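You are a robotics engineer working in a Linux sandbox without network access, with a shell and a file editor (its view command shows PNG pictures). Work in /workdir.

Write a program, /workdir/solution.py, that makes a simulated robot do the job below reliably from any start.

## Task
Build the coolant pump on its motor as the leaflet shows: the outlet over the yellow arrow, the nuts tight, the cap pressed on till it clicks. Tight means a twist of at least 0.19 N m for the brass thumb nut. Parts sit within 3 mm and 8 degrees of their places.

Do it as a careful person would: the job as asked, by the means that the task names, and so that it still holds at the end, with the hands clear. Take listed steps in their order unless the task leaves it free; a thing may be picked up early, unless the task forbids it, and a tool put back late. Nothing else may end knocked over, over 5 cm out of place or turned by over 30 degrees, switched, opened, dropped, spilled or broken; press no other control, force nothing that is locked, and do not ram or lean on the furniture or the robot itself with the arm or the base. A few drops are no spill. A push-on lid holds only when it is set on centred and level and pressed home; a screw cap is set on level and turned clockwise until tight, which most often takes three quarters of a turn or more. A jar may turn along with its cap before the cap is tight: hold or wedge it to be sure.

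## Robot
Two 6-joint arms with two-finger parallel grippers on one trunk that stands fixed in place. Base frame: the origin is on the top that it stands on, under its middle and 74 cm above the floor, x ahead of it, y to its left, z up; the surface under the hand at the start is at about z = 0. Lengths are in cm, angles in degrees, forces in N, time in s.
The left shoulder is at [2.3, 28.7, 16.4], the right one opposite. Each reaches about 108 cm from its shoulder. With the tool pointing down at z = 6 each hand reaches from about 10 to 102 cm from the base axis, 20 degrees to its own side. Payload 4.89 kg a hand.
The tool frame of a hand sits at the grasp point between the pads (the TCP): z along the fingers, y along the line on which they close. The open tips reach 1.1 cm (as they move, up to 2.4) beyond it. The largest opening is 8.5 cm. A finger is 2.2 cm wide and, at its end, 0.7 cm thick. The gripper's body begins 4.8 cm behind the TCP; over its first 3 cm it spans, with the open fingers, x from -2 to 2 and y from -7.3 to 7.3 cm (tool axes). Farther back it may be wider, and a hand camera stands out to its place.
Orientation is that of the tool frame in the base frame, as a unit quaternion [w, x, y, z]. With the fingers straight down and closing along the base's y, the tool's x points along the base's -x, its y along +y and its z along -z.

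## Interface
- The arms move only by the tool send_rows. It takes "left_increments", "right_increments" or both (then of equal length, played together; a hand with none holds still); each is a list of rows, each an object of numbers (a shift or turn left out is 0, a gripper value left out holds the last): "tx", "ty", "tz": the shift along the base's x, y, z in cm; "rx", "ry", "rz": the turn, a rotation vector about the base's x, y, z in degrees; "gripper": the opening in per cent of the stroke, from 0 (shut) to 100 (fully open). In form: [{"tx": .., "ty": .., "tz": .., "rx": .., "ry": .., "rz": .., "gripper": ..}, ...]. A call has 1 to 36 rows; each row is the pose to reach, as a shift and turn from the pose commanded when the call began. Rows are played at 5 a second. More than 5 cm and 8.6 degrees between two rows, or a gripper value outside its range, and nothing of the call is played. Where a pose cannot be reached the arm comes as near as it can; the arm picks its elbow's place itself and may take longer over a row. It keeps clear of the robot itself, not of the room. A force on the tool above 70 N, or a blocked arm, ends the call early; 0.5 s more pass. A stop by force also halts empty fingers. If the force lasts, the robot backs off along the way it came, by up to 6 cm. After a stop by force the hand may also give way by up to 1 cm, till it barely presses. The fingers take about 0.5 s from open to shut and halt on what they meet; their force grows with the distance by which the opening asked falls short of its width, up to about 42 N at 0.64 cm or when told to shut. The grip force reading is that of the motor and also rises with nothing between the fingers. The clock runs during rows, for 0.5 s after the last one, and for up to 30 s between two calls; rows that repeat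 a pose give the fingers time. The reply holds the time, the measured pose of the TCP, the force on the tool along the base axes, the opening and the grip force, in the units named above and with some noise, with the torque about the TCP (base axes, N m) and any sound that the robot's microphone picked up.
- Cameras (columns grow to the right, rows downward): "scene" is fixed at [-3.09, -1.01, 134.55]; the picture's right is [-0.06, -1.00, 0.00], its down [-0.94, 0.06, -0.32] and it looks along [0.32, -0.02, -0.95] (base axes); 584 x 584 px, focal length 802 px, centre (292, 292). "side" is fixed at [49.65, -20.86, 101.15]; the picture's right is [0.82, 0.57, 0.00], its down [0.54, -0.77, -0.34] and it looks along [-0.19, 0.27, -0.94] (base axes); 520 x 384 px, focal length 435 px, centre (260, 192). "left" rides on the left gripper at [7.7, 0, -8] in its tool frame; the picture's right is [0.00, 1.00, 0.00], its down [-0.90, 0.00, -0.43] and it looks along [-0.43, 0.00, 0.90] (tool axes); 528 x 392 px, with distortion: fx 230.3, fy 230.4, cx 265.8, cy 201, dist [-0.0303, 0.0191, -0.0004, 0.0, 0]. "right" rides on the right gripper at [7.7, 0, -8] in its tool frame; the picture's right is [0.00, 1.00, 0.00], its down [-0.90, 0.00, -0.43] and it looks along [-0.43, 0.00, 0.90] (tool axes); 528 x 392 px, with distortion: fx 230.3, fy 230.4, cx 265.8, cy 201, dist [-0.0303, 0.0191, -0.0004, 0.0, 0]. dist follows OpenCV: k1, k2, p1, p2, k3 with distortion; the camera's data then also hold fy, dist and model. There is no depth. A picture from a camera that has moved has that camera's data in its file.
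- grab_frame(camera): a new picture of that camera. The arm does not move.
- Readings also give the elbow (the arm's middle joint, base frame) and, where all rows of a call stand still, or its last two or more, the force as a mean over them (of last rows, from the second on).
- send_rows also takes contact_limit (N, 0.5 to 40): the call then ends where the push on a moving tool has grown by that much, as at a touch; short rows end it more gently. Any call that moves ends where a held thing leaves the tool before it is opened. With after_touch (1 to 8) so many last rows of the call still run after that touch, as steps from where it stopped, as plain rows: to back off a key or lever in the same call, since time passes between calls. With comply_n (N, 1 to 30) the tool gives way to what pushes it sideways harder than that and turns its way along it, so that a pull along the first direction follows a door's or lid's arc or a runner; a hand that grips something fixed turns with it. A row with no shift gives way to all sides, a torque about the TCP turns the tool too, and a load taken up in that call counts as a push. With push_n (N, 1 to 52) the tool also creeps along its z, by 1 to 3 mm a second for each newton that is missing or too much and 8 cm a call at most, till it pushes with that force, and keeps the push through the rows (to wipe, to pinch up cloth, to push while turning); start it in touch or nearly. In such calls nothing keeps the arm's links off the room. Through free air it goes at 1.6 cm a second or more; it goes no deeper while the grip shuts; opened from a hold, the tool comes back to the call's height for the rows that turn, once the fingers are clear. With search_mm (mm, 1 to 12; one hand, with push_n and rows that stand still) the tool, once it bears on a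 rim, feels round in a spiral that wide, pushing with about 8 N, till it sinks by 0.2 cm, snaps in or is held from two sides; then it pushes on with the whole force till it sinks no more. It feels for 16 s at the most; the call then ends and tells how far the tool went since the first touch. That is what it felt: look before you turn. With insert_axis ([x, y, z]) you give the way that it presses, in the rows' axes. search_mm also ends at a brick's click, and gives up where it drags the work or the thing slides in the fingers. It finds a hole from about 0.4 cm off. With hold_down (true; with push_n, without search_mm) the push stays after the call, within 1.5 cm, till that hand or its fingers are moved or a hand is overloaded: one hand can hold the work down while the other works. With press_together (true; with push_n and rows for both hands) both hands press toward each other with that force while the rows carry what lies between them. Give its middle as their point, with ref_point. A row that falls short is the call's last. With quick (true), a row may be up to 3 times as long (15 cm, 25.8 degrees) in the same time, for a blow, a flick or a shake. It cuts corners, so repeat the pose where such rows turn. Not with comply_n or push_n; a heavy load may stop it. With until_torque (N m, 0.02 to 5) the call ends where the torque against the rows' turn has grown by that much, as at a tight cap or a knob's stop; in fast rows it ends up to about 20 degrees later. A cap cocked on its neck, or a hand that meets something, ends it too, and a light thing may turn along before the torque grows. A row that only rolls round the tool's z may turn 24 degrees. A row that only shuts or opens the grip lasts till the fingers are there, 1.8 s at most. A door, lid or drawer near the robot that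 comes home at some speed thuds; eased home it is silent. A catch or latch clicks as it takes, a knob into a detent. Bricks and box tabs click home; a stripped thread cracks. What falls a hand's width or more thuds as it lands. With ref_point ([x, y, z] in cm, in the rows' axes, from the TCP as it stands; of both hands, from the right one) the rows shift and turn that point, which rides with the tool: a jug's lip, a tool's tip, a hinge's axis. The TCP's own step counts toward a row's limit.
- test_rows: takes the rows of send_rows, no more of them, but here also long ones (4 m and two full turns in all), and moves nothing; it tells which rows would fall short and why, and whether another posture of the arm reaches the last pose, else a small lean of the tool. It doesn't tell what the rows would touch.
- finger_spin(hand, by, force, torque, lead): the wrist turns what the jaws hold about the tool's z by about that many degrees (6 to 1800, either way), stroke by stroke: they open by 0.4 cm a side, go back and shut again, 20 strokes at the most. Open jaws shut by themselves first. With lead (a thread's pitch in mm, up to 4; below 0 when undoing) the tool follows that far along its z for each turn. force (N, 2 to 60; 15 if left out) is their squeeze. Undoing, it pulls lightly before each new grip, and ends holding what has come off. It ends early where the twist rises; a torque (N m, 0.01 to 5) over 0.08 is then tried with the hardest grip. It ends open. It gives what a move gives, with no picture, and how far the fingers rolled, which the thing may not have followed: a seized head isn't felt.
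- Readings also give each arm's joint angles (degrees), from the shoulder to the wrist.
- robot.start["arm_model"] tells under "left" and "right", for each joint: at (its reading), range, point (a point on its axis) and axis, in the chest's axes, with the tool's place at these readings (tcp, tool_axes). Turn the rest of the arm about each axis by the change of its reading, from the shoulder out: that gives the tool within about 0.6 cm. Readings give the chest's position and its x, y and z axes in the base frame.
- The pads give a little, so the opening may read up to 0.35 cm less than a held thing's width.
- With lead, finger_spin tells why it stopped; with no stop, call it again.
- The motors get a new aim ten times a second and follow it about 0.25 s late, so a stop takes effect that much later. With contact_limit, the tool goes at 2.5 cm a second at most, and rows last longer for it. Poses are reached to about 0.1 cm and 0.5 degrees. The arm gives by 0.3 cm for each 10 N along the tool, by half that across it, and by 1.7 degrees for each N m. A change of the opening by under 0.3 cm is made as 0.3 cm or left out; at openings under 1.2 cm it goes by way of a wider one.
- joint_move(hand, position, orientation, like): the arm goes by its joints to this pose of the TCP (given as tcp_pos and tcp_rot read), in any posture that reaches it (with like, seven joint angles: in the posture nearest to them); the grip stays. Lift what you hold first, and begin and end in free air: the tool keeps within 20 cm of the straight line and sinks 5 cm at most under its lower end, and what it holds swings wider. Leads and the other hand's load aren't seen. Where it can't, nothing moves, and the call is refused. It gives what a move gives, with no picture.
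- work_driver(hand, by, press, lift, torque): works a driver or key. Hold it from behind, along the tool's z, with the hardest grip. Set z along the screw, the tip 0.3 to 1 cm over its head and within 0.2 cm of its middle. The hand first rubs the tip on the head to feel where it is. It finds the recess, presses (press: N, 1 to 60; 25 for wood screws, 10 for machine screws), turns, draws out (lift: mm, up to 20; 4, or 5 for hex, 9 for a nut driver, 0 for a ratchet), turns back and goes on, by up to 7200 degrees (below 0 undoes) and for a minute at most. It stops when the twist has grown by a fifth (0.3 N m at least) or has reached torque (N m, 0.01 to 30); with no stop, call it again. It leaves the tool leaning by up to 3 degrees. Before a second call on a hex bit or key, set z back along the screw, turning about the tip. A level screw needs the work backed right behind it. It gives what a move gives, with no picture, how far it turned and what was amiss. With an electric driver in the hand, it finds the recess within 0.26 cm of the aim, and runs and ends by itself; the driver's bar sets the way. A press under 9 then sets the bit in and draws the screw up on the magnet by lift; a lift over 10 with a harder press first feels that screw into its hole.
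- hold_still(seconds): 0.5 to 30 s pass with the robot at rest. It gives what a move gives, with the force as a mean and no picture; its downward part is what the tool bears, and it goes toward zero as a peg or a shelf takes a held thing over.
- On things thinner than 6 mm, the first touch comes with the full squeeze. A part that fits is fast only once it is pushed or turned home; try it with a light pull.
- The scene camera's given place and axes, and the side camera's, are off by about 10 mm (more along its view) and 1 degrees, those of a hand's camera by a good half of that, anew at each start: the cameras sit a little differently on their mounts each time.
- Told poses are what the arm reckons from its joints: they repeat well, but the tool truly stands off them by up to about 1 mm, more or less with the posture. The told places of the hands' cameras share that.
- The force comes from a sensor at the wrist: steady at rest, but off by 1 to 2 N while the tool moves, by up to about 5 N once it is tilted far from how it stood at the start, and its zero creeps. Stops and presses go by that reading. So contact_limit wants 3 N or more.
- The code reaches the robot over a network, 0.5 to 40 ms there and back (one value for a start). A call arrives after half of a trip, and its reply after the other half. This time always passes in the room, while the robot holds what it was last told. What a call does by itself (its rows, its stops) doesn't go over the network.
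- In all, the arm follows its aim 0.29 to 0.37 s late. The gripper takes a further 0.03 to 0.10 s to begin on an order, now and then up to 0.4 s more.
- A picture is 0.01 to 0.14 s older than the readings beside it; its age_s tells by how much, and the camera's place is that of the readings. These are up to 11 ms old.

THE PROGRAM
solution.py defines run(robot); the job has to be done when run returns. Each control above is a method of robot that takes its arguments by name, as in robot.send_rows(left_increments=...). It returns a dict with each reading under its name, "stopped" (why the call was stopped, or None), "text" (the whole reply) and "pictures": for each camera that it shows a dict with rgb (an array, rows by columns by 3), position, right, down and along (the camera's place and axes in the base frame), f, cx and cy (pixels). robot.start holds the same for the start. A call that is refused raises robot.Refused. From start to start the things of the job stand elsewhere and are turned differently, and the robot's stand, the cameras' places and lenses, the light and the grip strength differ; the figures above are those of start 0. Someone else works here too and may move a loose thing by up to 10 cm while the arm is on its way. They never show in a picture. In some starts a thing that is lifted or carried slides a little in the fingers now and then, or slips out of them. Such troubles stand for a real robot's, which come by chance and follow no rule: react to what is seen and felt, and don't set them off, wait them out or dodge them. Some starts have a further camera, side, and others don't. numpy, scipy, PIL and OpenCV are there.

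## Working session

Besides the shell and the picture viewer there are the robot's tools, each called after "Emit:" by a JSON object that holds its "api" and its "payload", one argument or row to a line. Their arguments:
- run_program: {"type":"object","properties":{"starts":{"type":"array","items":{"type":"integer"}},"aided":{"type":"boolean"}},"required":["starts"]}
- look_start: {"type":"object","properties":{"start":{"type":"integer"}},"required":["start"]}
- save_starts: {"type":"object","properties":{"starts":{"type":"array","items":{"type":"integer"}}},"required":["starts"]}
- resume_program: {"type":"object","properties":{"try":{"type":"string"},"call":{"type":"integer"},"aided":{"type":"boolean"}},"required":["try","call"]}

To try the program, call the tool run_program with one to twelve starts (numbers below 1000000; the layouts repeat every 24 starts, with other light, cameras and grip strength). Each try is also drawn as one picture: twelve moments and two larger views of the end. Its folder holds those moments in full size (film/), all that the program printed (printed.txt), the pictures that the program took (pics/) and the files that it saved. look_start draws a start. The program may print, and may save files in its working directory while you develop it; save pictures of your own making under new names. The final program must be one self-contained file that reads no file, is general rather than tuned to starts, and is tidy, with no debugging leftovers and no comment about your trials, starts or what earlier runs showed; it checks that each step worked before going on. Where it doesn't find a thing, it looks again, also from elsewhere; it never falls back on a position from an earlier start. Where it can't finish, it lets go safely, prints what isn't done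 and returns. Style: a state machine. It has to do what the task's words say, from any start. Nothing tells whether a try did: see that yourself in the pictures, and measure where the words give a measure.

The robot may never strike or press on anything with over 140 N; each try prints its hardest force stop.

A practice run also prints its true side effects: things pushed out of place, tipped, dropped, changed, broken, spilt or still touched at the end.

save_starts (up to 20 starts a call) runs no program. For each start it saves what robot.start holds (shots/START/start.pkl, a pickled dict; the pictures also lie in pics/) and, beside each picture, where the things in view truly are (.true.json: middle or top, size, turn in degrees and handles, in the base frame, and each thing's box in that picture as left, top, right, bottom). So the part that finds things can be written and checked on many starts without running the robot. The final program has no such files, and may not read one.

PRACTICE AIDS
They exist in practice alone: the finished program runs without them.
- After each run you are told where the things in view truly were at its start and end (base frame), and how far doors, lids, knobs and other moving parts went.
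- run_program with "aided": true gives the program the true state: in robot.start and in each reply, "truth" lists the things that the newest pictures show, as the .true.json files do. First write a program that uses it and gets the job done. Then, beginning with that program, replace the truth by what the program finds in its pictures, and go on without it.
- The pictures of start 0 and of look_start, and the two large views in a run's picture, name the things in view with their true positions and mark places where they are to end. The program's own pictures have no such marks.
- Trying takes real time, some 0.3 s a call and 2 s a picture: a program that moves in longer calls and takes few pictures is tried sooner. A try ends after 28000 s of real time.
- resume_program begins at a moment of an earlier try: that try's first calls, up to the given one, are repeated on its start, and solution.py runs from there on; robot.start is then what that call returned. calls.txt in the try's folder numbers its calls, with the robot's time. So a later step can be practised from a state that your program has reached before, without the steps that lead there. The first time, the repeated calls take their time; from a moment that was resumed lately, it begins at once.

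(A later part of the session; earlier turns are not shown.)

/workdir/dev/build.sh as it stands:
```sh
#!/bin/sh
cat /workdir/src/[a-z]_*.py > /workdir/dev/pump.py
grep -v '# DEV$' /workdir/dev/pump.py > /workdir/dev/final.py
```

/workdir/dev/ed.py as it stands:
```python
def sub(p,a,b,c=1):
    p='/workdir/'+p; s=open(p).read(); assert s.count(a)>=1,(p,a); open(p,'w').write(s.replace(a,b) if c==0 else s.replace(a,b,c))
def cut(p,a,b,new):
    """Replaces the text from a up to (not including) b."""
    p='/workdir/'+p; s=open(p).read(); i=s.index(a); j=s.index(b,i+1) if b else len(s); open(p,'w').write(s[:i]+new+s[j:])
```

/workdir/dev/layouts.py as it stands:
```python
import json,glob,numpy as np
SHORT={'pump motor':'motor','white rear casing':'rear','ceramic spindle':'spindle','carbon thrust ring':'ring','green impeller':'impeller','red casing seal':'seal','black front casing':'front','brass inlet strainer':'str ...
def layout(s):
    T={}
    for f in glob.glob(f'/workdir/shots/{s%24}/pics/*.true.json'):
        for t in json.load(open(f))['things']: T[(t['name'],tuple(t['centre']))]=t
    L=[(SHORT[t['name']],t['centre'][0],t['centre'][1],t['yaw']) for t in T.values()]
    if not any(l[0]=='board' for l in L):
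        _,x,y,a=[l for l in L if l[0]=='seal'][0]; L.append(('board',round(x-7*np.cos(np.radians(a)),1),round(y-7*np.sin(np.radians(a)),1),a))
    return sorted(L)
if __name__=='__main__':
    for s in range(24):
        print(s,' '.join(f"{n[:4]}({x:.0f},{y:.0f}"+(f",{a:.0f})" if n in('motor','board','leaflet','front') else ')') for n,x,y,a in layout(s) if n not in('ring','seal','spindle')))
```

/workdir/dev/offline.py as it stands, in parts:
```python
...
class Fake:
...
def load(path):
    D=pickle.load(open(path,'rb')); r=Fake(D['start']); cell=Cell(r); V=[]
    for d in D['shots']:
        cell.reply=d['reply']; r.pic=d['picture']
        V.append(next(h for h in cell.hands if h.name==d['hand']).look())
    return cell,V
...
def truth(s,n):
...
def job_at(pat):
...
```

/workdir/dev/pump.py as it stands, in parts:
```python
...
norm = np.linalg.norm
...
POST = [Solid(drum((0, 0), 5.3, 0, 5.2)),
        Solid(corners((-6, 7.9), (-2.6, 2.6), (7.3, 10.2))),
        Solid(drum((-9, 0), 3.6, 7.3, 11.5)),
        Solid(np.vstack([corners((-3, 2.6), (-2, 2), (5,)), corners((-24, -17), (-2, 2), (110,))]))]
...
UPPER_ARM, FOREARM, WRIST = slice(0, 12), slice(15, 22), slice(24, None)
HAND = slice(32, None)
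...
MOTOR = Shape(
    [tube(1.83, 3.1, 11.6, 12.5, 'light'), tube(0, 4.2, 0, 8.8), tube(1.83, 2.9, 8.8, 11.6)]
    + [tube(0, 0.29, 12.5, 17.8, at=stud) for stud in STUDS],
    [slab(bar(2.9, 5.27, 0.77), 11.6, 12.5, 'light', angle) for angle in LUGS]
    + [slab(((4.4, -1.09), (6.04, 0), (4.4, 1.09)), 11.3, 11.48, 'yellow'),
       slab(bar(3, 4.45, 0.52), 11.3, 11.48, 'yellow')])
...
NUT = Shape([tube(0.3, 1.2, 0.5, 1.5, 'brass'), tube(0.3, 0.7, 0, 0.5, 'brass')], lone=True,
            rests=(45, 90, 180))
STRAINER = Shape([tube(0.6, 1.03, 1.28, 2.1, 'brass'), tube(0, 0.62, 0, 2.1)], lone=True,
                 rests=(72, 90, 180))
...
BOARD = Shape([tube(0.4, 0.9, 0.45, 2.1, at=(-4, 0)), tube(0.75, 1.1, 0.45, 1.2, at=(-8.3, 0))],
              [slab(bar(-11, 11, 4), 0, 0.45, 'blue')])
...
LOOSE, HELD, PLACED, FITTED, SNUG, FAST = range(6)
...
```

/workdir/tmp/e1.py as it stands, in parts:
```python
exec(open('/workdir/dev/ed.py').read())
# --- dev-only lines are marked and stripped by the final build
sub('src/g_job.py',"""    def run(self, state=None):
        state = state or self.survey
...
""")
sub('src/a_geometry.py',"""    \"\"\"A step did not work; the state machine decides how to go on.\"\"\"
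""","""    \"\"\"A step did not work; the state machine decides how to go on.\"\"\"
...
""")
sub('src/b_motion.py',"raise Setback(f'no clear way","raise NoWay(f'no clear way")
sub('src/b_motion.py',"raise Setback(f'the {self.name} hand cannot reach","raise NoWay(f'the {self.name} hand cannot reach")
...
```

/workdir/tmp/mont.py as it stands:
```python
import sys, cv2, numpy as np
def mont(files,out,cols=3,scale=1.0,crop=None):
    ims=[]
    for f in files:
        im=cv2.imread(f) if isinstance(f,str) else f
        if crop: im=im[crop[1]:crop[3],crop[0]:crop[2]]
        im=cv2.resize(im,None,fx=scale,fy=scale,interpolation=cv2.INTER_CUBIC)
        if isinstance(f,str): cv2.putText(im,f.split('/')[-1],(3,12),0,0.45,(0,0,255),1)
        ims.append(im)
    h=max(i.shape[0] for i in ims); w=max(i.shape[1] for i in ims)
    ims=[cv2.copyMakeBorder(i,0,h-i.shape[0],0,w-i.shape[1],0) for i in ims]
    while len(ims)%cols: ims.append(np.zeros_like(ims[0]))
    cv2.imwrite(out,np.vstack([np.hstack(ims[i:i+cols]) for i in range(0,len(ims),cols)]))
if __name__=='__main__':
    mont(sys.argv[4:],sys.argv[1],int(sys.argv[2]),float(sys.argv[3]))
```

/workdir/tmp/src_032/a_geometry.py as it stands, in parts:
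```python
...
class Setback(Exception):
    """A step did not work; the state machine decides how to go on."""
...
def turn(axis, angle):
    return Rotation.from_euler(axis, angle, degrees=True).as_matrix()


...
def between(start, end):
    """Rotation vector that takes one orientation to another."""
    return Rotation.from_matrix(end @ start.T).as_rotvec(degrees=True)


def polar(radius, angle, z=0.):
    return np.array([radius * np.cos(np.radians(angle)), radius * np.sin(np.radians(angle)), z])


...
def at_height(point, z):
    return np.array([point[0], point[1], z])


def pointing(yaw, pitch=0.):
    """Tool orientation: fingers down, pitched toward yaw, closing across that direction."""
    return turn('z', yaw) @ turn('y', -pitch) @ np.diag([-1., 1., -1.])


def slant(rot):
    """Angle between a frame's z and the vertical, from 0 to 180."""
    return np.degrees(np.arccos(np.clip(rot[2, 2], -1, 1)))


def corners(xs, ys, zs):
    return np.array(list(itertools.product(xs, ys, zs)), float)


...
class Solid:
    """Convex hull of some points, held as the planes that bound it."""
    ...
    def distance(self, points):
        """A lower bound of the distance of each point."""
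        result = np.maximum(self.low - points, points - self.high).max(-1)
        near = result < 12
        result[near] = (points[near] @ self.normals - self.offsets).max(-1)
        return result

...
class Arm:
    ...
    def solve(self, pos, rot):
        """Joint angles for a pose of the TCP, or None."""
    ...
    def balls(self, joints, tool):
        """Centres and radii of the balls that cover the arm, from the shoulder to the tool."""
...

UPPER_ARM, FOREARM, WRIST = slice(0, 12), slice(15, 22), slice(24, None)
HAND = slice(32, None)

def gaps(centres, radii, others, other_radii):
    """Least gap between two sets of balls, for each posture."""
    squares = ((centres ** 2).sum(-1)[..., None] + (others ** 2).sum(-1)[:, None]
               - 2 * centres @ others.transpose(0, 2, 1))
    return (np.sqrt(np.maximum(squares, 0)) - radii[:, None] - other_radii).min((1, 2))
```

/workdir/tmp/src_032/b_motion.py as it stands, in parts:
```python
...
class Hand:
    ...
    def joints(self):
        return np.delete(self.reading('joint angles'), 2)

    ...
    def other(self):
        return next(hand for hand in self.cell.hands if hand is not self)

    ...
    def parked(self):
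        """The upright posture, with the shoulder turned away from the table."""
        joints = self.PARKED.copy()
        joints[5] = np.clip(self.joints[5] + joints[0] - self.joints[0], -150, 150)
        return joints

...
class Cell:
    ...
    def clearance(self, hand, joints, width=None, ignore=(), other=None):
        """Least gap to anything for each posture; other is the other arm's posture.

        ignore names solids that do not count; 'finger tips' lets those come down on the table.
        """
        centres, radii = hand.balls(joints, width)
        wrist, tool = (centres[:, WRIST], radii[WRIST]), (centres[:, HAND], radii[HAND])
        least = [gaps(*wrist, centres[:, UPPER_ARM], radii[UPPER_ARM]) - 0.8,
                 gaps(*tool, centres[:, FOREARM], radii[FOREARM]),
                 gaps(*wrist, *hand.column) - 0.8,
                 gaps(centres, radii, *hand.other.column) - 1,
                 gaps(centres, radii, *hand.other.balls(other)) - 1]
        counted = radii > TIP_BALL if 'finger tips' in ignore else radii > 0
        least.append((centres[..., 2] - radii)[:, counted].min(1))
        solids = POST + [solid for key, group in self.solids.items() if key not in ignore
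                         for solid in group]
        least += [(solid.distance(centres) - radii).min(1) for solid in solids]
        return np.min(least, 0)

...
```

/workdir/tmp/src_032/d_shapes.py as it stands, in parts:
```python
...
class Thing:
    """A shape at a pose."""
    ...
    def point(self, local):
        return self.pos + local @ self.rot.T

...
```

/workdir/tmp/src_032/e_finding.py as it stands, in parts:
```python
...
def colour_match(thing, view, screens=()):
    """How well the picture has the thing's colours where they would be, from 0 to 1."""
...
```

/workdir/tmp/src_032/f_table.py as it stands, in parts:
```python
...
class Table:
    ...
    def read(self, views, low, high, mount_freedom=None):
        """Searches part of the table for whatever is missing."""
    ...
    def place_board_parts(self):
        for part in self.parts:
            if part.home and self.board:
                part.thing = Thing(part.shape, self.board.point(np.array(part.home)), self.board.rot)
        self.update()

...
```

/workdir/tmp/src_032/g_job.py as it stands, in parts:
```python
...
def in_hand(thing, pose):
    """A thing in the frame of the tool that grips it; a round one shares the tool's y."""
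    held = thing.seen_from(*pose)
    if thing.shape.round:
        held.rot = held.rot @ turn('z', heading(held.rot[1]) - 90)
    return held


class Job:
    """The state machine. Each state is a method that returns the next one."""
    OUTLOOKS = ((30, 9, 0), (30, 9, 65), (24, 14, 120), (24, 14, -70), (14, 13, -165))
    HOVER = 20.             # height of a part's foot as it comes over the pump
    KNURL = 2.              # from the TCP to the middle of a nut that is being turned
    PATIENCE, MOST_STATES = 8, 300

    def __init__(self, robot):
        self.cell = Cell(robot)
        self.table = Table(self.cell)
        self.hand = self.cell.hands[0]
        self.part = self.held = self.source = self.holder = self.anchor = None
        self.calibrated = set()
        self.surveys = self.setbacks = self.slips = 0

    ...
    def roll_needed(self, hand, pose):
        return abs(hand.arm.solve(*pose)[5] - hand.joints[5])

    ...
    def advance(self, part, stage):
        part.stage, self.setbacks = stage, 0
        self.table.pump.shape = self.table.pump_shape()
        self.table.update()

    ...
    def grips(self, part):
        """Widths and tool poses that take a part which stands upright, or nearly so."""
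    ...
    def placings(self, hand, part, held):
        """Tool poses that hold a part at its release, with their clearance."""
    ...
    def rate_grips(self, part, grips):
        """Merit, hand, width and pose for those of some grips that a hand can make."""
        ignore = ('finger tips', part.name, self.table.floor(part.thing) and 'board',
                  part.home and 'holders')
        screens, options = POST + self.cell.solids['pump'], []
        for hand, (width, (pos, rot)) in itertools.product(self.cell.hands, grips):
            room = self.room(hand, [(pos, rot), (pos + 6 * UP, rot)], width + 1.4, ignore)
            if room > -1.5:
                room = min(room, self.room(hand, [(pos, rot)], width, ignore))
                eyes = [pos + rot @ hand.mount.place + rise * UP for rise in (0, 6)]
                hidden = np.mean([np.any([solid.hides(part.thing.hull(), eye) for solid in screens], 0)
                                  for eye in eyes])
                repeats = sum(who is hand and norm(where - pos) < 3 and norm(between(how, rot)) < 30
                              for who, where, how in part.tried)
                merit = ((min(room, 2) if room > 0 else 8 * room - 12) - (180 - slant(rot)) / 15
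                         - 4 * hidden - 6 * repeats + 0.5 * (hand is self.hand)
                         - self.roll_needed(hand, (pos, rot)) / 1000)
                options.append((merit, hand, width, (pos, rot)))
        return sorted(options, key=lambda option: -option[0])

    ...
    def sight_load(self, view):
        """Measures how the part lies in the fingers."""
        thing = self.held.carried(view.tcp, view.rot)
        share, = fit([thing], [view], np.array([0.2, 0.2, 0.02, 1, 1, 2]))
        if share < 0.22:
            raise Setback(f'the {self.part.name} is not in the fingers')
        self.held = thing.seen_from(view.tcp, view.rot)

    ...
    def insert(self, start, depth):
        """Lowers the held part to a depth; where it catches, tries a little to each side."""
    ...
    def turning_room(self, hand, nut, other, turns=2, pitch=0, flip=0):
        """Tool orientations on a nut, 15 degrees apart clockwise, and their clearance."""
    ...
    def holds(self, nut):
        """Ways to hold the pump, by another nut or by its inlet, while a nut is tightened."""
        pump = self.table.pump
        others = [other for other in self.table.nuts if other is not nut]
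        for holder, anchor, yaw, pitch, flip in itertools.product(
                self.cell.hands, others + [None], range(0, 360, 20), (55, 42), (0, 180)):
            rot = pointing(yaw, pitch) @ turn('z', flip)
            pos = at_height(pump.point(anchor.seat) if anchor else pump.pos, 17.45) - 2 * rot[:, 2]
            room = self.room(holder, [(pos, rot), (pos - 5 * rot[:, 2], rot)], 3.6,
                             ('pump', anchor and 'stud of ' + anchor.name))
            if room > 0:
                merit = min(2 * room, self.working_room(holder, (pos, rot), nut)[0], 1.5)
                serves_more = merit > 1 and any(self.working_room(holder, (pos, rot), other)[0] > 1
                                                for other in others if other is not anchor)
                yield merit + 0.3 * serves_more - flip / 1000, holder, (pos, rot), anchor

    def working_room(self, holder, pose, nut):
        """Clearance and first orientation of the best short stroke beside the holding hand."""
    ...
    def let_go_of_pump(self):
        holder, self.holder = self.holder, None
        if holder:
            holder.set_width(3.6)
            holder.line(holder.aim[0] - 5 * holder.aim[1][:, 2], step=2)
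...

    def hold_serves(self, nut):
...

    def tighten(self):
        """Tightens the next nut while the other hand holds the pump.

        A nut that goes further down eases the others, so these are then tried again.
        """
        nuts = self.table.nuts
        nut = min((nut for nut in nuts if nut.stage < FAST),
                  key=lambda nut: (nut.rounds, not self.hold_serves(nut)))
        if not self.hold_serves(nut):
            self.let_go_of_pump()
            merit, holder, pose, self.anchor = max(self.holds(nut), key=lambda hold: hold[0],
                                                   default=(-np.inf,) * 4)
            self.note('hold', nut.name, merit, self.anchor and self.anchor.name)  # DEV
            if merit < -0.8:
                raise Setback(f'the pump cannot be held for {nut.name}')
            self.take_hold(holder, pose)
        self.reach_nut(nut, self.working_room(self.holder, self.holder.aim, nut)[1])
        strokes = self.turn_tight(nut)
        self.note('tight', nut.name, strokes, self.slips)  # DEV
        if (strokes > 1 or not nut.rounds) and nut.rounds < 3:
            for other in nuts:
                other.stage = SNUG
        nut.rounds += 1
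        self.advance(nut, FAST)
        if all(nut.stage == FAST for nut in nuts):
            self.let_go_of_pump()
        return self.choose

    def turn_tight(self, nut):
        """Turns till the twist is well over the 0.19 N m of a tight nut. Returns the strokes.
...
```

```bash
cd /workdir; grep -n 'STATE tighten\|note hold\|note tight\|SETBACK' runs/032_start45/log.txt | cut -c1-140 | head -30; n=$(grep -n 'SETBACK' runs/032_start45/log.txt | head -1 | cut -d: -f1); sed -n "$((n-22)),$((n+3))p" runs/032_start45/log.txt | cut -c1-220
```

```text
620: 413  615.8 STATE tighten strainer left real 1406
621: 413  615.8   note hold thumb nut 1 1.50 thumb nut 2
644: 434  653.6   note tight thumb nut 1 1 0
646: 434  653.6 STATE tighten strainer left real 1547
650: 438  662.0   note hold thumb nut 2 1.30 thumb nut 3
657: 443  669.1 SETBACK the right arm fell short | true 26.90 28.10 z[0.0, 2.1] yaw -52 tilt 0
662: 444  670.2 STATE tighten strainer right real 1570
663: 444  670.2   note hold thumb nut 2 1.36 thumb nut 3
672: 451  679.0 SETBACK the right arm fell short | true 26.90 28.10 z[0.0, 2.1] yaw -52 tilt 0
677: 452  680.1 STATE tighten strainer right real 1584
678: 452  680.1   note hold thumb nut 2 1.39 thumb nut 3
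687: 459  688.8 SETBACK the right arm fell short | true 26.90 28.10 z[0.0, 2.1] yaw -52 tilt 0
692: 460  689.9 STATE tighten strainer right real 1599
693: 460  689.9   note hold thumb nut 2 1.37 thumb nut 3
700: 465  696.6 SETBACK the right arm fell short | true 26.90 28.10 z[0.0, 2.1] yaw -52 tilt 0
705: 466  697.6 STATE tighten strainer right real 1611
706: 466  697.6   note hold thumb nut 2 1.40 thumb nut 3
713: 471  704.7 SETBACK the right arm fell short | true 26.90 28.10 z[0.0, 2.1] yaw -52 tilt 0
718: 472  705.8 STATE tighten strainer right real 1624
719: 472  705.8   note hold thumb nut 2 1.37 thumb nut 3
727: 478  713.4 SETBACK the right arm fell short | true 26.90 28.10 z[0.0, 2.1] yaw -52 tilt 0
732: 479  714.4 STATE tighten strainer right real 1635
733: 479  714.4   note hold thumb nut 2 1.42 thumb nut 3
740: 484  721.2 SETBACK the right arm fell short | true 26.90 28.10 z[0.0, 2.1] yaw -52 tilt 0
745: 485  722.3 STATE tighten strainer right real 1646
746: 485  722.3   note hold thumb nut 2 1.42 thumb nut 3
755: 492  731.1 SETBACK the right arm fell short | true 26.90 28.10 z[0.0, 2.1] yaw -52 tilt 0
760: 493  732.2 STATE tighten strainer right real 1662
761: 493  732.2   note hold thumb nut 2 1.36 thumb nut 3
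770: 500  740.5 SETBACK the right arm fell short | true 26.90 28.10 z[0.0, 2.1] yaw -52 tilt 0
 426  643.0   colour PUMP 0.90
 427  644.4    > l 2 {'tx': 0.01, 'ty': -0.1, 'tz': -2.0}  [23.86 -35.02 20.91] F [-2.60 1.00 0.90] Tz 0.22 w 3.36 g 0.00 
 428  646.4    > l 7 {'tz': -2.0} {'contact_limit': 6.0} [23.84 -35.04 18.88] F [-2.30 0.10 1.20] Tz 0.17 w 3.36 g 0.00 
 429  647.5    > l 1 {}  [23.83 -35.02 18.90] F [-3.00 1.60 1.60] Tz 0.18 w 2.48 g 35.30 
 430  649.6    > l 8 {'tx': 0.12, 'ty': -0.64, 'rz': -38.0} {'until_torque': np.float64(0.32)} [24.00 -35.33 18.91] F [-3.20 -0.50 1.90] Tz -0.08 w 2.35 g 34.90 stopped in row 6 (left hand): the torque grew by the amount
 431  650.6    > l 0 hold_still {'seconds': 0.5} [24.00 -35.32 18.91] F [-3.10 1.60 1.60] Tz 0.02 w 2.35 g 35.00 
 432  651.5    > l 1 {'tx': 0.01, 'ty': -0.1, 'rz': -6.0}  [24.03 -35.42 18.90] F [-0.70 -0.60 0.40] Tz 0.45 w 2.40 g 34.70 
 433  652.5    > l 1 {'gripper': 38.82}  [24.00 -35.42 18.92] F [-2.90 0.60 0.70] Tz 0.11 w 3.29 g 0.00 
 434  653.6    > l 2 {'tz': 4.0}  [24.02 -35.45 22.93] F [-2.60 1.10 0.10] Tz 0.15 w 3.31 g 0.00 
 434  653.6   note tight thumb nut 1 1 0
 434  653.6 STATE choose strainer left real 1547
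 434  653.6 STATE tighten strainer left real 1547
 435  654.7    > r 1 {'gripper': 42.35}  [19.74 -26.92 18.99] F [0.70 0.20 0.30] Tz -0.10 w 3.60 g 0.00 
 436  656.0    > r 3 {'tx': -1.67, 'ty': 2.9, 'tz': 3.72}  [18.09 -24.03 22.74] F [0.40 0.20 -0.20] Tz -0.08 w 3.60 g 0.00 
 438  662.0    > l 26 {'tx': -31.4, 'ty': 60.97, 'tz': 46.95, 'rx': 1.43, 'ry': -30.09, 'rz': -3.31}  [-7.38 25.58 69.79] F [-1.30 -0.30 0.50] Tz 0.02 w 3.29 g 0.10 
 438  662.0   note hold thumb nut 2 1.30 thumb nut 3
 440  666.1    > r 4 {'tx': -6.31, 'ty': -7.1, 'rz': 20.0}  [11.81 -31.13 22.63] F [-0.10 0.60 0.50] Tz -0.06 w 3.60 g 0.10 
 441  666.1   look right
 441  666.1   fit PUMP 1v q 0.41 [19.51 -32.60 0.00] moved [-0.03 0.00 0.00] yaw -101.20 tilt 0.00 true 19.56 -32.53 z[0.0, 17.8] yaw -101 tilt 0
 441  666.1   colour PUMP 0.94
 442  667.2    > r 1 {'tx': 0.98, 'ty': -0.78, 'tz': -1.49}  [12.72 -31.91 21.24] F [-0.40 0.10 -0.10] Tz -0.01 w 3.60 g 0.20 
 443  669.1    > r 8 {'tx': 1.54, 'ty': -1.29, 'tz': -2.23} {'contact_limit': 5} [13.55 -32.64 19.98] F [-0.40 0.50 0.60] Tz -0.03 w 3.60 g 0.10  right hand out of reach, approached as far as the arm can: row 6 (row 6: t
 443  669.1 SETBACK the right arm fell short | true 26.90 28.10 z[0.0, 2.1] yaw -52 tilt 0
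 443  669.1 STATE recover strainer right real 1569
 444  670.2    > r 2 {'tz': 3.22}  [13.65 -32.62 23.19] F [-0.20 0.20 -0.30] Tz -0.04 w 3.60 g 0.00 
 444  670.2 STATE search strainer right real 1570
```

```bash
cd /workdir; for s in 44 46 36; do echo == $s; n=$(grep -n 'SETBACK' runs/032_start$s/log.txt | head -1 | cut -d: -f1); sed -n "$((n-7)),$((n+1))p" runs/032_start$s/log.txt | cut -c1-190; sed -n "$n,\$p" runs/032_start$s/log.txt | grep 'STATE\|IDENT\|FALLEN' | head -8 | cut -c1-150; done
```

```text
== 44
 531  805.5    > l 8 {'tx': -2.04, 'ty': -0.07, 'tz': -2.14} {'contact_limit': 5} [34.07 11.08 19.02] F [-1.00 2.70 2.00] Tz 0.24 w 3.69 g 0.00 
 532  806.5    > l 1 {}  [34.08 11.09 19.03] F [-0.80 3.30 2.70] Tz 0.25 w 2.43 g 42.10 
 533  806.5    test right hand would fall short: row 14, 15, 16, 17, 18, 19, 20, 21, 22, 23, 24 (row 14: the arm would meet the other arm; short by 0.9 cm and 2.0 degrees; another posture of
 534  806.5    test right hand would fall short: row 13, 14, 15, 16, 17, 18, 19, 20, 21, 22, 23, 24, 25 (row 13: the arm would meet the other arm; short by 1.7 cm and 4.0 degrees; another po
 535  806.5    test right hand would fall short: row 14, 15, 16, 17, 18, 19, 20, 21, 22, 23, 24, 25, 26 (row 14: the arm would meet the other arm; short by 2.8 cm and 8.0 degrees; another po
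 536  806.5    test right hand would fall short: row 14, 15, 16, 17, 18, 19, 20, 21, 22, 23, 24 (row 14: the arm would meet the other arm; short by 2.3 cm and 5.0 degrees; another posture of
 537  806.5    test right hand would fall short: row 18, 19, 20, 21, 22, 23, 24, 25, 26, 27 (row 18: the arm would meet the other arm; short by 2.1 cm and 6.0 degrees; another posture of the
 537  806.5 SETBACK no clear way for the right hand to [31. 19. 23.] | true 39.30 10.10 z[0.0, 2.1] yaw -160 tilt 0
 537  806.5 STATE recover strainer right real 2178
 537  806.5 STATE recover strainer right real 2178
 539  810.1 STATE search strainer left real 2183
 554  820.0 STATE choose strainer left real 2196
 554  820.0 STATE tighten strainer left real 2196
 582  861.4 STATE choose strainer left real 2318
 582  861.4 STATE pick strainer left real 2318
 591  872.6 STATE place strainer left real 2330
 606  886.3 STATE check strainer left real 2356
== 46
 121  145.7   fit RING 1v q 0.44 [39.63 15.37 1.40] moved [0.03 0.01 0.00] yaw -92.63 tilt 0.00 true 39.60 15.40 z[1.4, 1.9] yaw -93 tilt 0
 121  145.7   colour RING 1.00
 122  146.8    > r 1 {}  [39.58 15.33 3.82] F [-0.50 -0.30 0.30] Tz 0.01 w 1.73 g 39.10 
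 123  148.3    > r 4 {'tz': 5.0}  [39.58 15.38 8.80] F [-0.20 -0.20 -0.70] Tz 0.00 w 1.73 g 40.10 
 123  148.3 STATE place lower thrust ring right real 249
 124  148.3   look right
 124  148.3   fit RING 1v q 0.19 [39.66 15.48 6.38] moved [0.03 0.08 -0.00] yaw 27.27 tilt 0.16 true 39.60 15.50 z[6.4, 6.9] yaw -92 tilt 0
 124  148.3 SETBACK the lower thrust ring is not in the fingers | true 39.60 15.50 z[6.4, 6.9] yaw -92 tilt 0
 124  148.3 STATE recover lower thrust ring right real 250
 124  148.3 STATE recover lower thrust ring right real 250
 125  149.2 STATE search lower thrust ring right real 251
 140  162.1 STATE choose lower thrust ring right real 274
 140  162.1 STATE place lower thrust ring right real 274
 153  174.8 STATE check lower thrust ring right real 296
 154  174.8 STATE choose lower thrust ring right real 297
 154  174.8 STATE pick impeller right real 297
 162  187.6 STATE place impeller right real 315
== 36
 619  925.6    > r 1 {}  [36.39 -0.16 3.24] F [0.00 -0.20 0.40] Tz 0.01 w 2.73 g 34.00 
 620  927.1    > r 4 {'tz': 5.0}  [36.37 -0.17 8.23] F [-0.90 0.30 0.10] Tz 0.00 w 2.73 g 33.70 
 620  927.1 STATE place cap right real 2682
 621  927.1   look right
 621  927.1   fit CAP 1v q 0.74 [36.39 -0.17 4.99] moved [0.02 0.00 -0.00] yaw -164.94 tilt 0.29 true 36.40 -0.20 z[5.0, 6.8] yaw 142 tilt 0
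 623  928.6    > r 9 {'tx': -5.7, 'ty': -10.89, 'tz': 14.96, 'rx': 0.38, 'ry': -0.44, 'rz': -19.04}  [41.54 -1.73 14.23] F [-0.50 -0.30 -0.30] Tz 0.00 w 0.00 g 17.00 stopped in row 4 (right 
 623  928.6 TEXT time_s: 928.6 | left_tcp_pos: [-7.27, 25.47, 70.01] | left_tcp_rot: [-0.003, 0.037, 0.999, 0.006] | left_ft_force: [-0.1, -0.2, -0.5] | left_ft_torque: [0.04, -0.02, 0.01] |
 623  928.6 SETBACK stopped in row 4 (right hand): the held thing left the tool; the commanded pose is now the measured one | true 36.40 -0.20 z[5.0, 6.8] yaw 142 tilt 0
 623  928.6 STATE recover cap right real 2684
 623  928.6 STATE recover cap right real 2684
 624  929.9 STATE search cap right real 2686
 639  941.6 FALLEN cap 0.60 37,0/2:.93*(.91-.45)
 639  941.6 STATE choose cap right real 2699
 639  941.6 STATE examine cap right real 2699
 649  955.8 IDENT cap 3 v [36.74 0.10 0.87] low 0.00 tilt 0.00 | true 36.80 0.10 z[0.0, 1.8] yaw 116 tilt 0 | 0:0.73 86:0.17 86:0.16 86:0.18 86:0.19 8
 649  955.8 STATE choose cap right real 2717
 649  955.8 STATE pick cap right real 2717
```

```bash
cd /workdir; grep -n '^ 443' runs/032_start45/log.txt | head -1 | cut -c150-700; sed -n 445,447p runs/032_start45/calls.txt | cut -c1-400; grep -h 'fall short\|out of reach' runs/0[23]*/log.txt | sed -E 's/.*\(row [0-9]+: //; s/[0-9.]+/N/g' | cut -c1-90 | sort | uniq -c | sort -rn | head; cat > tmp/t6.py <<'EOF'
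import sys; sys.path.insert(0,'/workdir/dev')
from offline import *
job=job_at('032_start45/ck/0443_recover'); h=job.cell.hands[1]
print(h.joints, job.cell.reply['text'][-700:])
c,r=h.balls(); print('clear',job.cell.clearance(h,h.joints,3.6,('pump',)))
wrist,tool=(c[:,WRIST],r[WRIST]),(c[:,HAND],r[HAND])
print(gaps(*wrist,c[:,UPPER_ARM],r[UPPER_ARM]),gaps(*tool,c[:,FOREARM],r[FOREARM]),gaps(*wrist,*h.column))
EOF
python3 tmp/t6.py
```

```text
 right hand out of reach, approached as far as the arm can: row 6 (row 6: the arm would meet the robot's body; short by 0.6 cm and 0.0 degrees)
445 673.0 s test_rows
446 674.3 s send_rows
447 674.3 s grab_frame
     28 the arm would meet the robot's body; short by N cm and N degrees; no clear posture reaches
     24 the arm would meet the other arm; short by N cm and N degrees; another posture of the arm 
     15 the arm would meet the robot's body; short by N cm and N degrees)
     15 the arm would meet the other arm; short by N cm and N degrees; no clear posture reaches th
      1 the arm would meet the other arm; short by N cm and N degrees)
[ 62.7 -52.6 146.1  82.8 130.8 106.6] t_joint angles: [90.1, -12.1, 0.0, 35.2, 23.1, 90.1, -88.5]
left_elbow: [5.3, 50.89, 58.01]
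right_tcp_pos: [13.55, -32.64, 19.98]
right_tcp_rot: [0.337, 0.319, 0.878, -0.12]
right_ft_force: [-0.4, 0.5, 0.6]
right_ft_torque: [-0.02, 0.01, -0.03]
right_gripper_width: 3.6
right_grasp_force: 0.1
right_joint angles: [62.7, -52.6, 0.0, 146.1, 82.8, 130.8, 106.6]
right_elbow: [-10.11, -71.7, 42.21]
right hand out of reach, approached as far as the arm can: row 6 (row 6: the arm would meet the robot's body; short by 0.6 cm and 0.0 degrees)
right joints allow a turn about the tool's z of: [70.0, -280.0]
chest position: [0.01, 0.03, 16.4]
chest axes: [[1.0, 0.0, 0.0], [0.0, 1.0, 0.0], [0.0, 0.0, 1.0]]
clear [0.72]
[2.08] [12.65] [5.82]
```

```bash
cd /workdir; cat > tmp/t6.py <<'EOF'
import sys; sys.path.insert(0,'/workdir/dev')
from offline import *
for d in sorted(glob.glob('/workdir/runs/03[012]_*')):
    run=os.path.basename(d); seen=[]
    for l in open(d+'/log.txt'):
        if 'out of reach' in l:
            n=int(l.split()[0]); side=l.split('>')[1].split()[0]
            f=glob.glob(f'{d}/ck/{n:04d}_recover.pkl')
            if not f: print(run,n,'no ck',l[-100:]); continue
            job=job_at(f'{run}/ck/{n:04d}_recover'); h=job.cell.hands[side=='r']
            if any(norm(h.joints-j)<6 for j in seen): continue
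            seen.append(h.joints)
            c,r=h.balls(); out=[]
            def best(name,A,ra,B,rb,ia=0):
                D=norm(A[:,None]-B,axis=-1)-ra[:,None]-rb; i,j=np.unravel_index(D.argmin(),D.shape); out.append(f'{name} {D.min():.1f}({i+ia},{j})')
            best('w-ua',c[0,WRIST],r[WRIST],c[0,UPPER_ARM],r[UPPER_ARM],24); best('fa-ua',c[0,19:24],r[19:24],c[0,:8],r[:8],19)
            best('t-fa',c[0,HAND],r[HAND],c[0,FOREARM],r[FOREARM],32); best('w-col',c[0,15:],r[15:],h.column[0][0],h.column[1],15)
            best('ocol',c[0],r,h.other.column[0][0],h.other.column[1]); o=h.other.balls(); best('oarm',c[0],r,o[0][0],o[1])
            for k,s in enumerate(POST):
                D=s.distance(c[0])-r; out.append(f'P{k} {D.min():.1f}({D.argmin()})')
            print(run,n,h.name,h.joints.round(),*out,l[l.index('the arm would'):][:40] if 'the arm would' in l else l[-80:])
EOF
python3 tmp/t6.py
```

```text
030_start12 414 right [  81.   44.   83.  133.  124. -100.] w-ua 27.8(28,11) fa-ua 23.2(19,7) t-fa 13.7(35,6) w-col 36.4(15,1) ocol 1.9(44,1) oarm 2.0(35,0) P0 13.1(28) P1 10.9(24) P2 10.3(28) P3 2.2(12) the arm would meet the robot's body; sho
030_start12 486 no ck  the arm can: row 14 (row 14: the arm would meet the robot's body; short by 0.4 cm and 0.0 degrees)

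030_start9 429 right [ 90.  42.  75. 107. 109. -60.] w-ua 27.3(28,11) fa-ua 24.8(19,7) t-fa 14.3(36,6) w-col 36.5(15,1) ocol 2.1(43,1) oarm 2.0(44,1) P0 15.0(50) P1 15.2(23) P2 13.9(23) P3 3.5(20) the arm would meet the robot's body; sho
030_start9 473 no ck  the arm can: row 11 (row 11: the arm would meet the robot's body; short by 0.6 cm and 0.0 degrees)

031_start20 583 left [ 76.  32. 104. 169.  82. -11.] w-ua 27.3(28,9) fa-ua 18.4(19,7) t-fa 14.1(35,6) w-col 34.9(18,1) ocol 2.0(38,1) oarm 4.7(39,0) P0 11.9(36) P1 8.9(28) P2 8.6(27) P3 1.8(28) the arm would meet the robot's body; sho
031_start8 236 no ck ar as the arm can: row 6 (row 6: the arm would meet the other arm; short by 0.5 cm and 0.0 degrees)

032_start45 443 right [ 63. -53. 146.  83. 131. 107.] w-ua 2.1(43,0) fa-ua 7.7(19,7) t-fa 12.6(37,6) w-col 5.8(40,1) ocol 59.1(36,1) oarm 48.7(31,47) P0 17.1(36) P1 19.5(34) P2 18.5(34) P3 15.1(31) the arm would meet the robot's body; sho
```

```bash
cd /workdir; ls -t tmp/*.py | head -40 | tr '\n' ' '; grep -l 'holds' tmp/*.py; cat tmp/t3.py | head -40; head -c 600 tmp/layouts.py
```

```text
tmp/t6.py tmp/t5.py tmp/ident.py tmp/e1.py tmp/res.py tmp/e.py tmp/t4.py tmp/t1.py tmp/fall.py tmp/t3.py tmp/t2.py tmp/crop.py tmp/a.py tmp/slides.py tmp/c.py tmp/tw.py tmp/resurvey.py tmp/stats.py tmp/b.py tmp/sv.py tmp/parts.py tmp/ov.py tmp/motor.py tmp/ba2.py tmp/ba.py tmp/sh.py tmp/mont.py import sys; sys.path.insert(0,'/workdir/tmp')
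from ident import *
want={('030_start17',569):86,('030_start2',291):180,('030_start2',364):0,('030_start9',237):86}
p=eval(sys.argv[1])
S=Shape([tube(p[0],p[1],p[5],p[6],'orange'),tube(0,p[3],p[6],p[7],'orange'),tube(p[0],p[2],p[4],p[5],'orange')]); ims=[]
for run,c,ns in cases():
    if (run,ns[-1]) in want:
        job=job_at(f'{run}/ck/{c:04d}_examine'); V=[view(run,m) for m in ns]; job.table.identify(job.part,V); t=job.part.thing; t.shape=S
        q=fit([t],V,TUMBLING,(2,1.5,1.25)); print(q,t.tilt.round(1),t.pos[2].round(2),t.point(p[7]*UP)[2].round(2))
        ims+=[overlay(v,[t],S=8,box=np.r_[v.project(t.middle)-24,v.project(t.middle)+24]) for v in V[:2]]
show(ims,4,w=300)head: cannot open 'tmp/layouts.py' for reading: No such file or directory
```

```bash
cd /workdir; ls dev; cat dev/layouts.py | head -30; grep -l 'holds\|rate_grips' dev/*.py tmp/*.py
```

```text
__pycache__
build.sh
devrun.py
ed.py
exp1.py
exp2.py
final.py
geo.py
kin.py
layouts.py
offline.py
pump.py
shape.py
wrapper.py
xlib.py
ylib.py
zlib_.py
import json,glob,numpy as np
SHORT={'pump motor':'motor','white rear casing':'rear','ceramic spindle':'spindle','carbon thrust ring':'ring','green impeller':'impeller','red casing seal':'seal','black front casing':'front','brass inlet strainer':'strainer','brass thumb nut':'nut','orange inlet cap':'cap','pump leaflet':'leaflet','pump parts board':'board'}
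def layout(s):
    T={}
    for f in glob.glob(f'/workdir/shots/{s%24}/pics/*.true.json'):
        for t in json.load(open(f))['things']: T[(t['name'],tuple(t['centre']))]=t
    L=[(SHORT[t['name']],t['centre'][0],t['centre'][1],t['yaw']) for t in T.values()]
    if not any(l[0]=='board' for l in L):
        _,x,y,a=[l for l in L if l[0]=='seal'][0]; L.append(('board',round(x-7*np.cos(np.radians(a)),1),round(y-7*np.sin(np.radians(a)),1),a))
    return sorted(L)
if __name__=='__main__':
    for s in range(24):
        print(s,' '.join(f"{n[:4]}({x:.0f},{y:.0f}"+(f",{a:.0f})" if n in('motor','board','leaflet','front') else ')') for n,x,y,a in layout(s) if n not in('ring','seal','spindle')))
dev/exp1.py
dev/final.py
dev/pump.py
```

```bash
cd /workdir; cat > tmp/dry.py <<'EOF'
"""Planning only: are there grips, turning spans and holds in every layout?"""
import sys; sys.path.insert(0,'/workdir/dev')
from offline import *
def make(s,dyaw=0,shift=(0,0,0)):
    job=Job(Fake(pickle.load(open(f'/workdir/shots/{s}/start.pkl','rb')))); t=job.table
    def th(n,shape): return [Thing(shape,p,turn('z',a)) for p,a in truth(s,n)]
    t.pump,=th('motor',MOTOR); t.board=th('board',BOARD)[0]; t.pump.pos=t.pump.pos+shift; t.pump.rot=turn('z',dyaw)@t.pump.rot
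    nuts=th('nut',NUT)
    for p in t.parts:
        n=p.name.split()
        if p.shape is NUT: p.thing=nuts.pop() if nuts else None
        elif not p.home: p.thing=next(iter(th(n[0],p.shape)),None)
    for p,a in truth(s,'leaflet')[:1]:
        yaw=a+90; foot=p@polar(1,yaw)-9.4; mid=p@polar(1,yaw+90); ends=mid-21,mid+21; frame,back=turn('z',yaw).T,foot+19.5
        t.sheet=Solid(np.vstack([corners((foot-.7,back),ends,(0,)),corners((foot+14.6,foot+16.2),ends,(27,))])@frame)
        job.cell.solids['leaflet']=[t.sheet,Solid(corners((back+1,back+40),(-120,120),(0,150))@frame)]
    t.place_board_parts(); return job
if __name__=='__main__':
  no,parts=int(sys.argv[1][0]),int(sys.argv[1][2])
  for s in list(map(int,sys.argv[2:]) if sys.argv[2:] else range(24))[no::parts]:
    job=make(s); t=job.table; out=[]
    for part in t.parts:
        if part.shape is STRAINER:
            out.append('| span '+' '.join(str(max(max(np.bincount(ndimage.label(job.turning_room(h,n,h.other.parked())[1]>.4)[0])[1:],default=0) for h in job.cell.hands)) for n in t.nuts))
            out.append('hold '+' '.join((lambda m:f'{max(m,default=-9):.1f}/{sum(x>.5 for x in m)}')([h[0] for h in job.holds(n)]) for n in t.nuts)+' |')
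        if part.thing:
            m=next((m for m,h,w,pose in job.rate_grips(part,job.grips(part)) if any(r>.2 for r,_ in job.placings(h,part,in_hand(part.thing,pose)))),None)
            out.append('X' if m is None else f'{m:.0f}')
        else: out.append('?')
        part.thing=None; part.home=None; job.advance(part,FITTED)
    print(s,*out,flush=True)
EOF
cat > tmp/e2.py <<'EOF'
exec(open('/workdir/dev/ed.py').read())
sub('src/b_motion.py',"""                 gaps(*tool, centres[:, FOREARM], radii[FOREARM]),
""","""                 gaps(*tool, centres[:, SHOULDER], radii[SHOULDER]) - 2.1,
                 gaps(*tool, centres[:, FOREARM], radii[FOREARM]),
""")
sub('src/b_motion.py',"gaps(centres, radii, *hand.other.column) - 1,","gaps(centres, radii, *hand.other.column) - 2.1,")
sub('src/a_geometry.py',"""UPPER_ARM, FOREARM, WRIST = slice(0, 12), slice(15, 22), slice(24, None)
HAND = slice(32, None)""","""SHOULDER, UPPER_ARM, FOREARM = slice(0, 3), slice(0, 12), slice(15, 22)
WRIST, HAND = slice(24, None), slice(32, None)""")
# holds that failed count for less
sub('src/g_job.py',"""        self.calibrated = set()
""","""        self.calibrated, self.poor_holds = set(), []
""")
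sub('src/g_job.py',"""                yield merit + 0.3 * serves_more - flip / 1000, holder, (pos, rot), anchor
""","""                merit += 0.3 * serves_more - flip / 1000 - repeats(self.poor_holds, holder, pos, rot)
                yield merit, holder, (pos, rot), anchor
""")
cut('src/g_job.py',"                repeats = sum(who","                options.append((merit, hand, width","""                merit = ((min(room, 2) if room > 0 else 8 * room - 12) - (180 - slant(rot)) / 15
                         - 4 * hidden - 6 * repeats(part.tried, hand, pos, rot)
                         + 0.5 * (hand is self.hand) - self.roll_needed(hand, (pos, rot)) / 1000)
""")
sub('src/g_job.py',"""class Job:
""","""def repeats(tried, hand, pos, rot):
    \"\"\"How many of the grips that were tried are much like this one.\"\"\"
    return sum(who is hand and norm(where - pos) < 3 and norm(between(how, rot)) < 30
               for who, where, how in tried)


class Job:
""")
sub('src/g_job.py',"""        if not self.hold_serves(nut):
            self.let_go_of_pump()
""","""        poor_holds = list(self.poor_holds)
        if not self.hold_serves(nut):
            self.let_go_of_pump()
""")
sub('src/g_job.py',"""            if merit < -0.8:
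                raise Setback(f'the pump cannot be held for {nut.name}')
""","""            if merit < -0.8:
                self.poor_holds = []
                raise Setback(f'the pump cannot be held for {nut.name}')
            self.poor_holds.append((holder, *pose))
""")
sub('src/g_job.py',"""        strokes = self.turn_tight(nut)
""","""        strokes, self.poor_holds = self.turn_tight(nut), poor_holds
""")
sub('src/g_job.py',"if share < 0.22:\n","if share < 0.22 and (share < 0.1 or colour_match(thing, view) < 0.6):\n")
EOF
python3 tmp/e2.py; sh dev/build.sh; (timeout 560 python3 tmp/dry.py 0/2 > tmp/d0.txt 2>&1 & timeout 560 python3 tmp/dry.py 1/2 > tmp/d1.txt 2>&1; wait); cat tmp/d0.txt tmp/d1.txt | sort -n
```

```text
0 2 2 2 2 2 2 2 2 2 2 | span 22 23 22 hold 1.8/87 1.8/65 1.8/67 | 2 2
1 2 2 2 1 2 2 2 2 2 1 | span 22 23 23 hold 1.8/45 1.8/73 1.8/71 | 2 2
2 2 2 2 2 2 2 2 2 2 2 | span 23 22 23 hold 1.8/61 1.8/84 1.8/38 | 2 2
3 1 2 2 2 2 2 2 2 2 2 | span 23 23 23 hold 1.8/90 1.8/48 1.8/82 | 2 2
4 2 2 2 2 2 2 2 2 2 2 | span 22 23 22 hold 1.8/42 1.8/48 1.8/64 | 2 2
5 2 2 2 2 2 2 2 2 2 2 | span 23 23 22 hold 1.8/81 1.8/69 1.8/44 | 2 2
6 2 2 2 2 2 2 2 2 2 2 | span 23 23 23 hold 1.8/96 1.8/65 1.8/48 | 1 2
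7 2 2 2 2 2 2 2 2 2 2 | span 22 22 23 hold 1.8/64 1.8/33 1.8/77 | 2 2
8 2 2 2 2 1 2 2 2 2 2 | span 23 22 23 hold 1.8/49 1.8/33 1.8/66 | 2 2
9 2 2 2 2 2 2 2 2 2 2 | span 22 22 23 hold 1.8/41 1.8/77 1.8/72 | 2 2
10 2 2 2 2 2 2 2 2 2 2 | span 22 23 22 hold 1.8/43 1.8/15 1.8/48 | 2 2
11 2 2 2 2 2 2 2 2 2 2 | span 23 23 22 hold 1.8/92 1.8/56 1.8/69 | 2 2
12 2 2 2 2 2 2 2 2 2 2 | span 23 22 22 hold 1.8/68 1.8/72 1.8/69 | 2 2
13 2 2 2 1 2 2 2 2 2 2 | span 23 23 23 hold 1.8/62 1.8/89 1.8/42 | 2 2
14 2 2 2 2 2 2 2 2 2 2 | span 23 22 18 hold 1.8/47 1.8/32 1.8/36 | 2 2
15 2 2 2 2 2 2 2 2 2 2 | span 23 22 23 hold 1.8/84 1.8/44 1.8/44 | 2 2
16 2 2 2 2 2 2 2 1 2 2 | span 23 23 22 hold 1.8/73 1.8/59 1.8/69 | 2 2
17 1 2 2 2 2 2 2 2 2 1 | span 23 22 22 hold 1.8/63 1.8/72 1.8/55 | 2 2
18 2 2 2 2 0 2 2 2 2 2 | span 22 23 23 hold 1.8/55 1.8/60 1.8/60 | 2 2
19 2 2 2 2 2 2 2 2 2 2 | span 23 22 23 hold 1.8/100 1.8/67 1.8/57 | 2 2
20 2 2 2 2 2 2 2 2 2 2 | span 23 22 23 hold 1.5/32 1.5/29 1.2/32 | 2 1
21 2 2 2 2 2 2 2 2 2 2 | span 22 23 23 hold 1.5/15 -0.3/0 0.5/1 | 2 2
22 2 2 2 2 2 2 2 2 2 2 | span 23 23 23 hold 1.8/75 1.8/91 1.8/75 | 2 2
23 1 2 2 2 0 2 2 2 2 2 | span 23 22 22 hold 1.8/69 1.8/38 1.8/23 | 2 2
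```

```bash
cd /workdir; cat > tmp/t7.py <<'EOF'
import sys; sys.path.insert(0,'/workdir/tmp')
from dry import *
job=make(21); t=job.table
for part in t.parts[:10]: part.thing=None; part.home=None; job.advance(part,FITTED)
pump=t.pump
for nut in [t.nuts[int(sys.argv[1])]]:
    others=[o for o in t.nuts if o is not nut]; res=[]
    for holder,anchor,yaw,pitch,flip in itertools.product(job.cell.hands,others+[None],range(0,360,10),(75,65,55,42,30,20),(0,180)):
        rot=pointing(yaw,pitch)@turn('z',flip)
        pos=at_height(pump.point(anchor.seat) if anchor else pump.pos,17.45)-2*rot[:,2]
        room=job.room(holder,[(pos,rot),(pos-5*rot[:,2],rot)],3.6,('pump',anchor and 'stud of '+anchor.name))
        if room>0:
            w,r=job.working_room(holder,(pos,rot),nut); res.append((min(2*room,w),holder.name,anchor and anchor.name[-1],yaw,pitch,flip,round(room,1),round(w,1),round(180-slant(r))))
    print(nut.name,pump.point(nut.seat).round(1),len(res))
    for r in sorted(res,key=lambda r:-r[0])[:9]: print('  ',f'{r[0]:.1f}',*r[1:])
EOF
(timeout 560 python3 tmp/t7.py 1 > tmp/d0.txt 2>&1 & timeout 560 python3 tmp/t7.py 2 > tmp/d1.txt 2>&1; wait); cat tmp/d0.txt tmp/d1.txt
```

```text
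thumb nut 2 [ 20.4 -28.2  16.7] 809
   1.2 left 1 170 20 0 3.8 1.2 30
   1.2 left 1 170 20 180 3.8 1.2 30
   0.7 left 1 180 30 0 3.7 0.7 30
   0.7 left 1 180 30 180 3.7 0.7 30
   0.6 left 1 190 65 0 3.7 0.6 30
   0.6 left 1 190 65 180 3.7 0.6 30
   0.5 left 1 180 20 0 3.6 0.5 30
   0.5 left 1 180 20 180 3.6 0.5 30
   0.4 left 1 190 55 0 3.6 0.4 30
thumb nut 3 [ 15.3 -34.1  16.7] 990
   0.5 left 1 190 65 0 3.7 0.5 30
   0.5 left 1 190 65 180 3.7 0.5 30
   0.5 left 1 190 55 0 3.6 0.5 30
   0.5 left 1 190 55 180 3.6 0.5 30
   0.5 left 1 200 75 0 3.1 0.5 30
   0.5 left 1 200 75 180 3.1 0.5 30
   0.5 left 1 200 65 0 2.9 0.5 30
   0.5 left 1 200 65 180 2.9 0.5 30
   0.5 left 2 200 75 0 3.3 0.5 30
```

```bash
cd /workdir; sed -i 's/SHOULDER, UPPER_ARM, FOREARM = slice(0, 3)/SHOULDER, UPPER_ARM, FOREARM = slice(0, 1)/' src/a_geometry.py; sh dev/build.sh; cat > tmp/t7.py <<'EOF'
import sys; sys.path.insert(0,'/workdir/tmp')
from dry import *
job=make(21); t=job.table
for part in t.parts[:10]: part.thing=None; part.home=None; job.advance(part,FITTED)
pump=t.pump
for nut in [t.nuts[int(sys.argv[1])]]:
    others=[o for o in t.nuts if o is not nut]; res=[]
    for h in job.cell.hands:
        for p in (0,15,30,45):
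            rots,room=job.turning_room(h,nut,h.other.parked(),1,p,0); r2=job.turning_room(h,nut,h.other.parked(),1,p,180)[1]
            print(h.name,p,''.join('.' if x<-1 else '-' if x<0 else str(min(9,int(x))) for x in np.maximum(room,r2)))
    for holder,anchor,yaw,pitch in itertools.product(job.cell.hands,others+[None],range(0,360,20),(70,55,42,25,0)):
        best=None
        for flip in (0,180):
            rot=pointing(yaw,pitch)@turn('z',flip)
            pos=at_height(pump.point(anchor.seat) if anchor else pump.pos,17.45)-2*rot[:,2]
            room=job.room(holder,[(pos,rot),(pos-5*rot[:,2],rot)],3.6,('pump',anchor and 'stud of '+anchor.name))
            if room>0: break
        if room>0:
            ws=[]
            for p,f in ((0,0),(30,0),(30,180),(45,0),(45,180)):
                rots,r=job.turning_room(holder.other,nut,holder.arm.solve(pos,rot),1.2,p,f); ws.append(np.lib.stride_tricks.sliding_window_view(r,4).min(-1).max())
            res.append((min(2*room,max(ws)),holder.name,anchor and anchor.name[-1],yaw,pitch,round(room,1),np.round([ws[0],max(ws[1:3]),max(ws[3:])],1)))
    print(nut.name,pump.point(nut.seat).round(1),len(res))
    for who in ('left','right'):
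        for r in [r for r in sorted(res,key=lambda r:-r[0]) if r[1]==who][:6]: print('  ',f'{r[0]:.1f}',*r[1:])
EOF
(timeout 560 python3 tmp/t7.py 1 > tmp/d0.txt 2>&1 & timeout 560 python3 tmp/t7.py 2 > tmp/d1.txt 2>&1; wait); cat tmp/d0.txt tmp/d1.txt
```

```text
left 0 332233343332332233343332
left 15 322333444333223221223223
left 30 2222344443322222220-.122
left 45 112234444332111.......11
right 0 222222222222222222222222
right 15 .223334443322100-.......
right 30 .2223444433211-.........
right 45 .1233444433210-.........
thumb nut 2 [ 20.4 -28.2  16.7] 201
   1.0 left 1 180 25 3.7 [-1.4  0.9  1. ]
   0.3 left 1 200 70 3.0 [-0.7  0.1  0.3]
   0.1 left 1 200 55 2.9 [-1.1  0.   0.1]
   0.1 left 1 200 42 3.0 [-1.4 -0.1  0.1]
   -0.2 left 1 200 25 3.1 [-2.2 -0.3 -0.2]
   -0.6 left 1 220 42 1.8 [-2.4 -1.2 -0.6]
   0.5 right 1 220 25 1.9 [-9.4 -0.3  0.5]
   0.4 right 3 300 25 0.6 [-3.1 -0.3  0.4]
   0.1 right 1 240 25 2.7 [-7.9 -1.1  0.1]
   -0.0 right 3 280 25 1.3 [-5.1 -1.1 -0. ]
   -0.3 right 1 180 55 0.5 [-0.3 -1.4 -1.6]
   -0.4 right 3 280 42 1.4 [-3.7 -1.5 -0.4]
left 0 211111223333211111223333
left 15 11001222233321100-..-022
left 30 000012222222222.......-1
left 45 ---01111111111..........
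right 0 ........................
right 15 ......-0---.............
right 30 ...-01112100-...........
right 45 ...-011111110...........
thumb nut 3 [ 15.3 -34.1  16.7] 252
   1.6 left 2 220 70 3.9 [-inf  1.6 -0.2]
   1.6 left 2 240 70 4.5 [-inf  1.6 -0.5]
   1.4 left 2 260 70 5.1 [-inf  1.4 -0.7]
   1.1 left 2 200 70 3.2 [-inf  1.1  0.3]
   1.1 left 1 200 70 3.0 [-inf  1.1 -0.1]
   0.9 left 2 220 55 3.8 [-inf  0.9 -0.5]
   -0.8 right 1 220 70 0.9 [-3.4 -0.8 -1.8]
   -0.9 right 2 220 42 3.8 [-9.4 -0.9 -2.4]
   -1.0 right 2 180 55 1.6 [-1.  -3.  -3.8]
   -1.0 right 2 220 25 3.7 [-7.8 -1.  -3.2]
   -1.1 right 1 220 55 1.4 [-3.4 -1.1 -2.2]
   -1.1 right 2 200 70 3.2 [-4.5 -1.1 -3.1]
```

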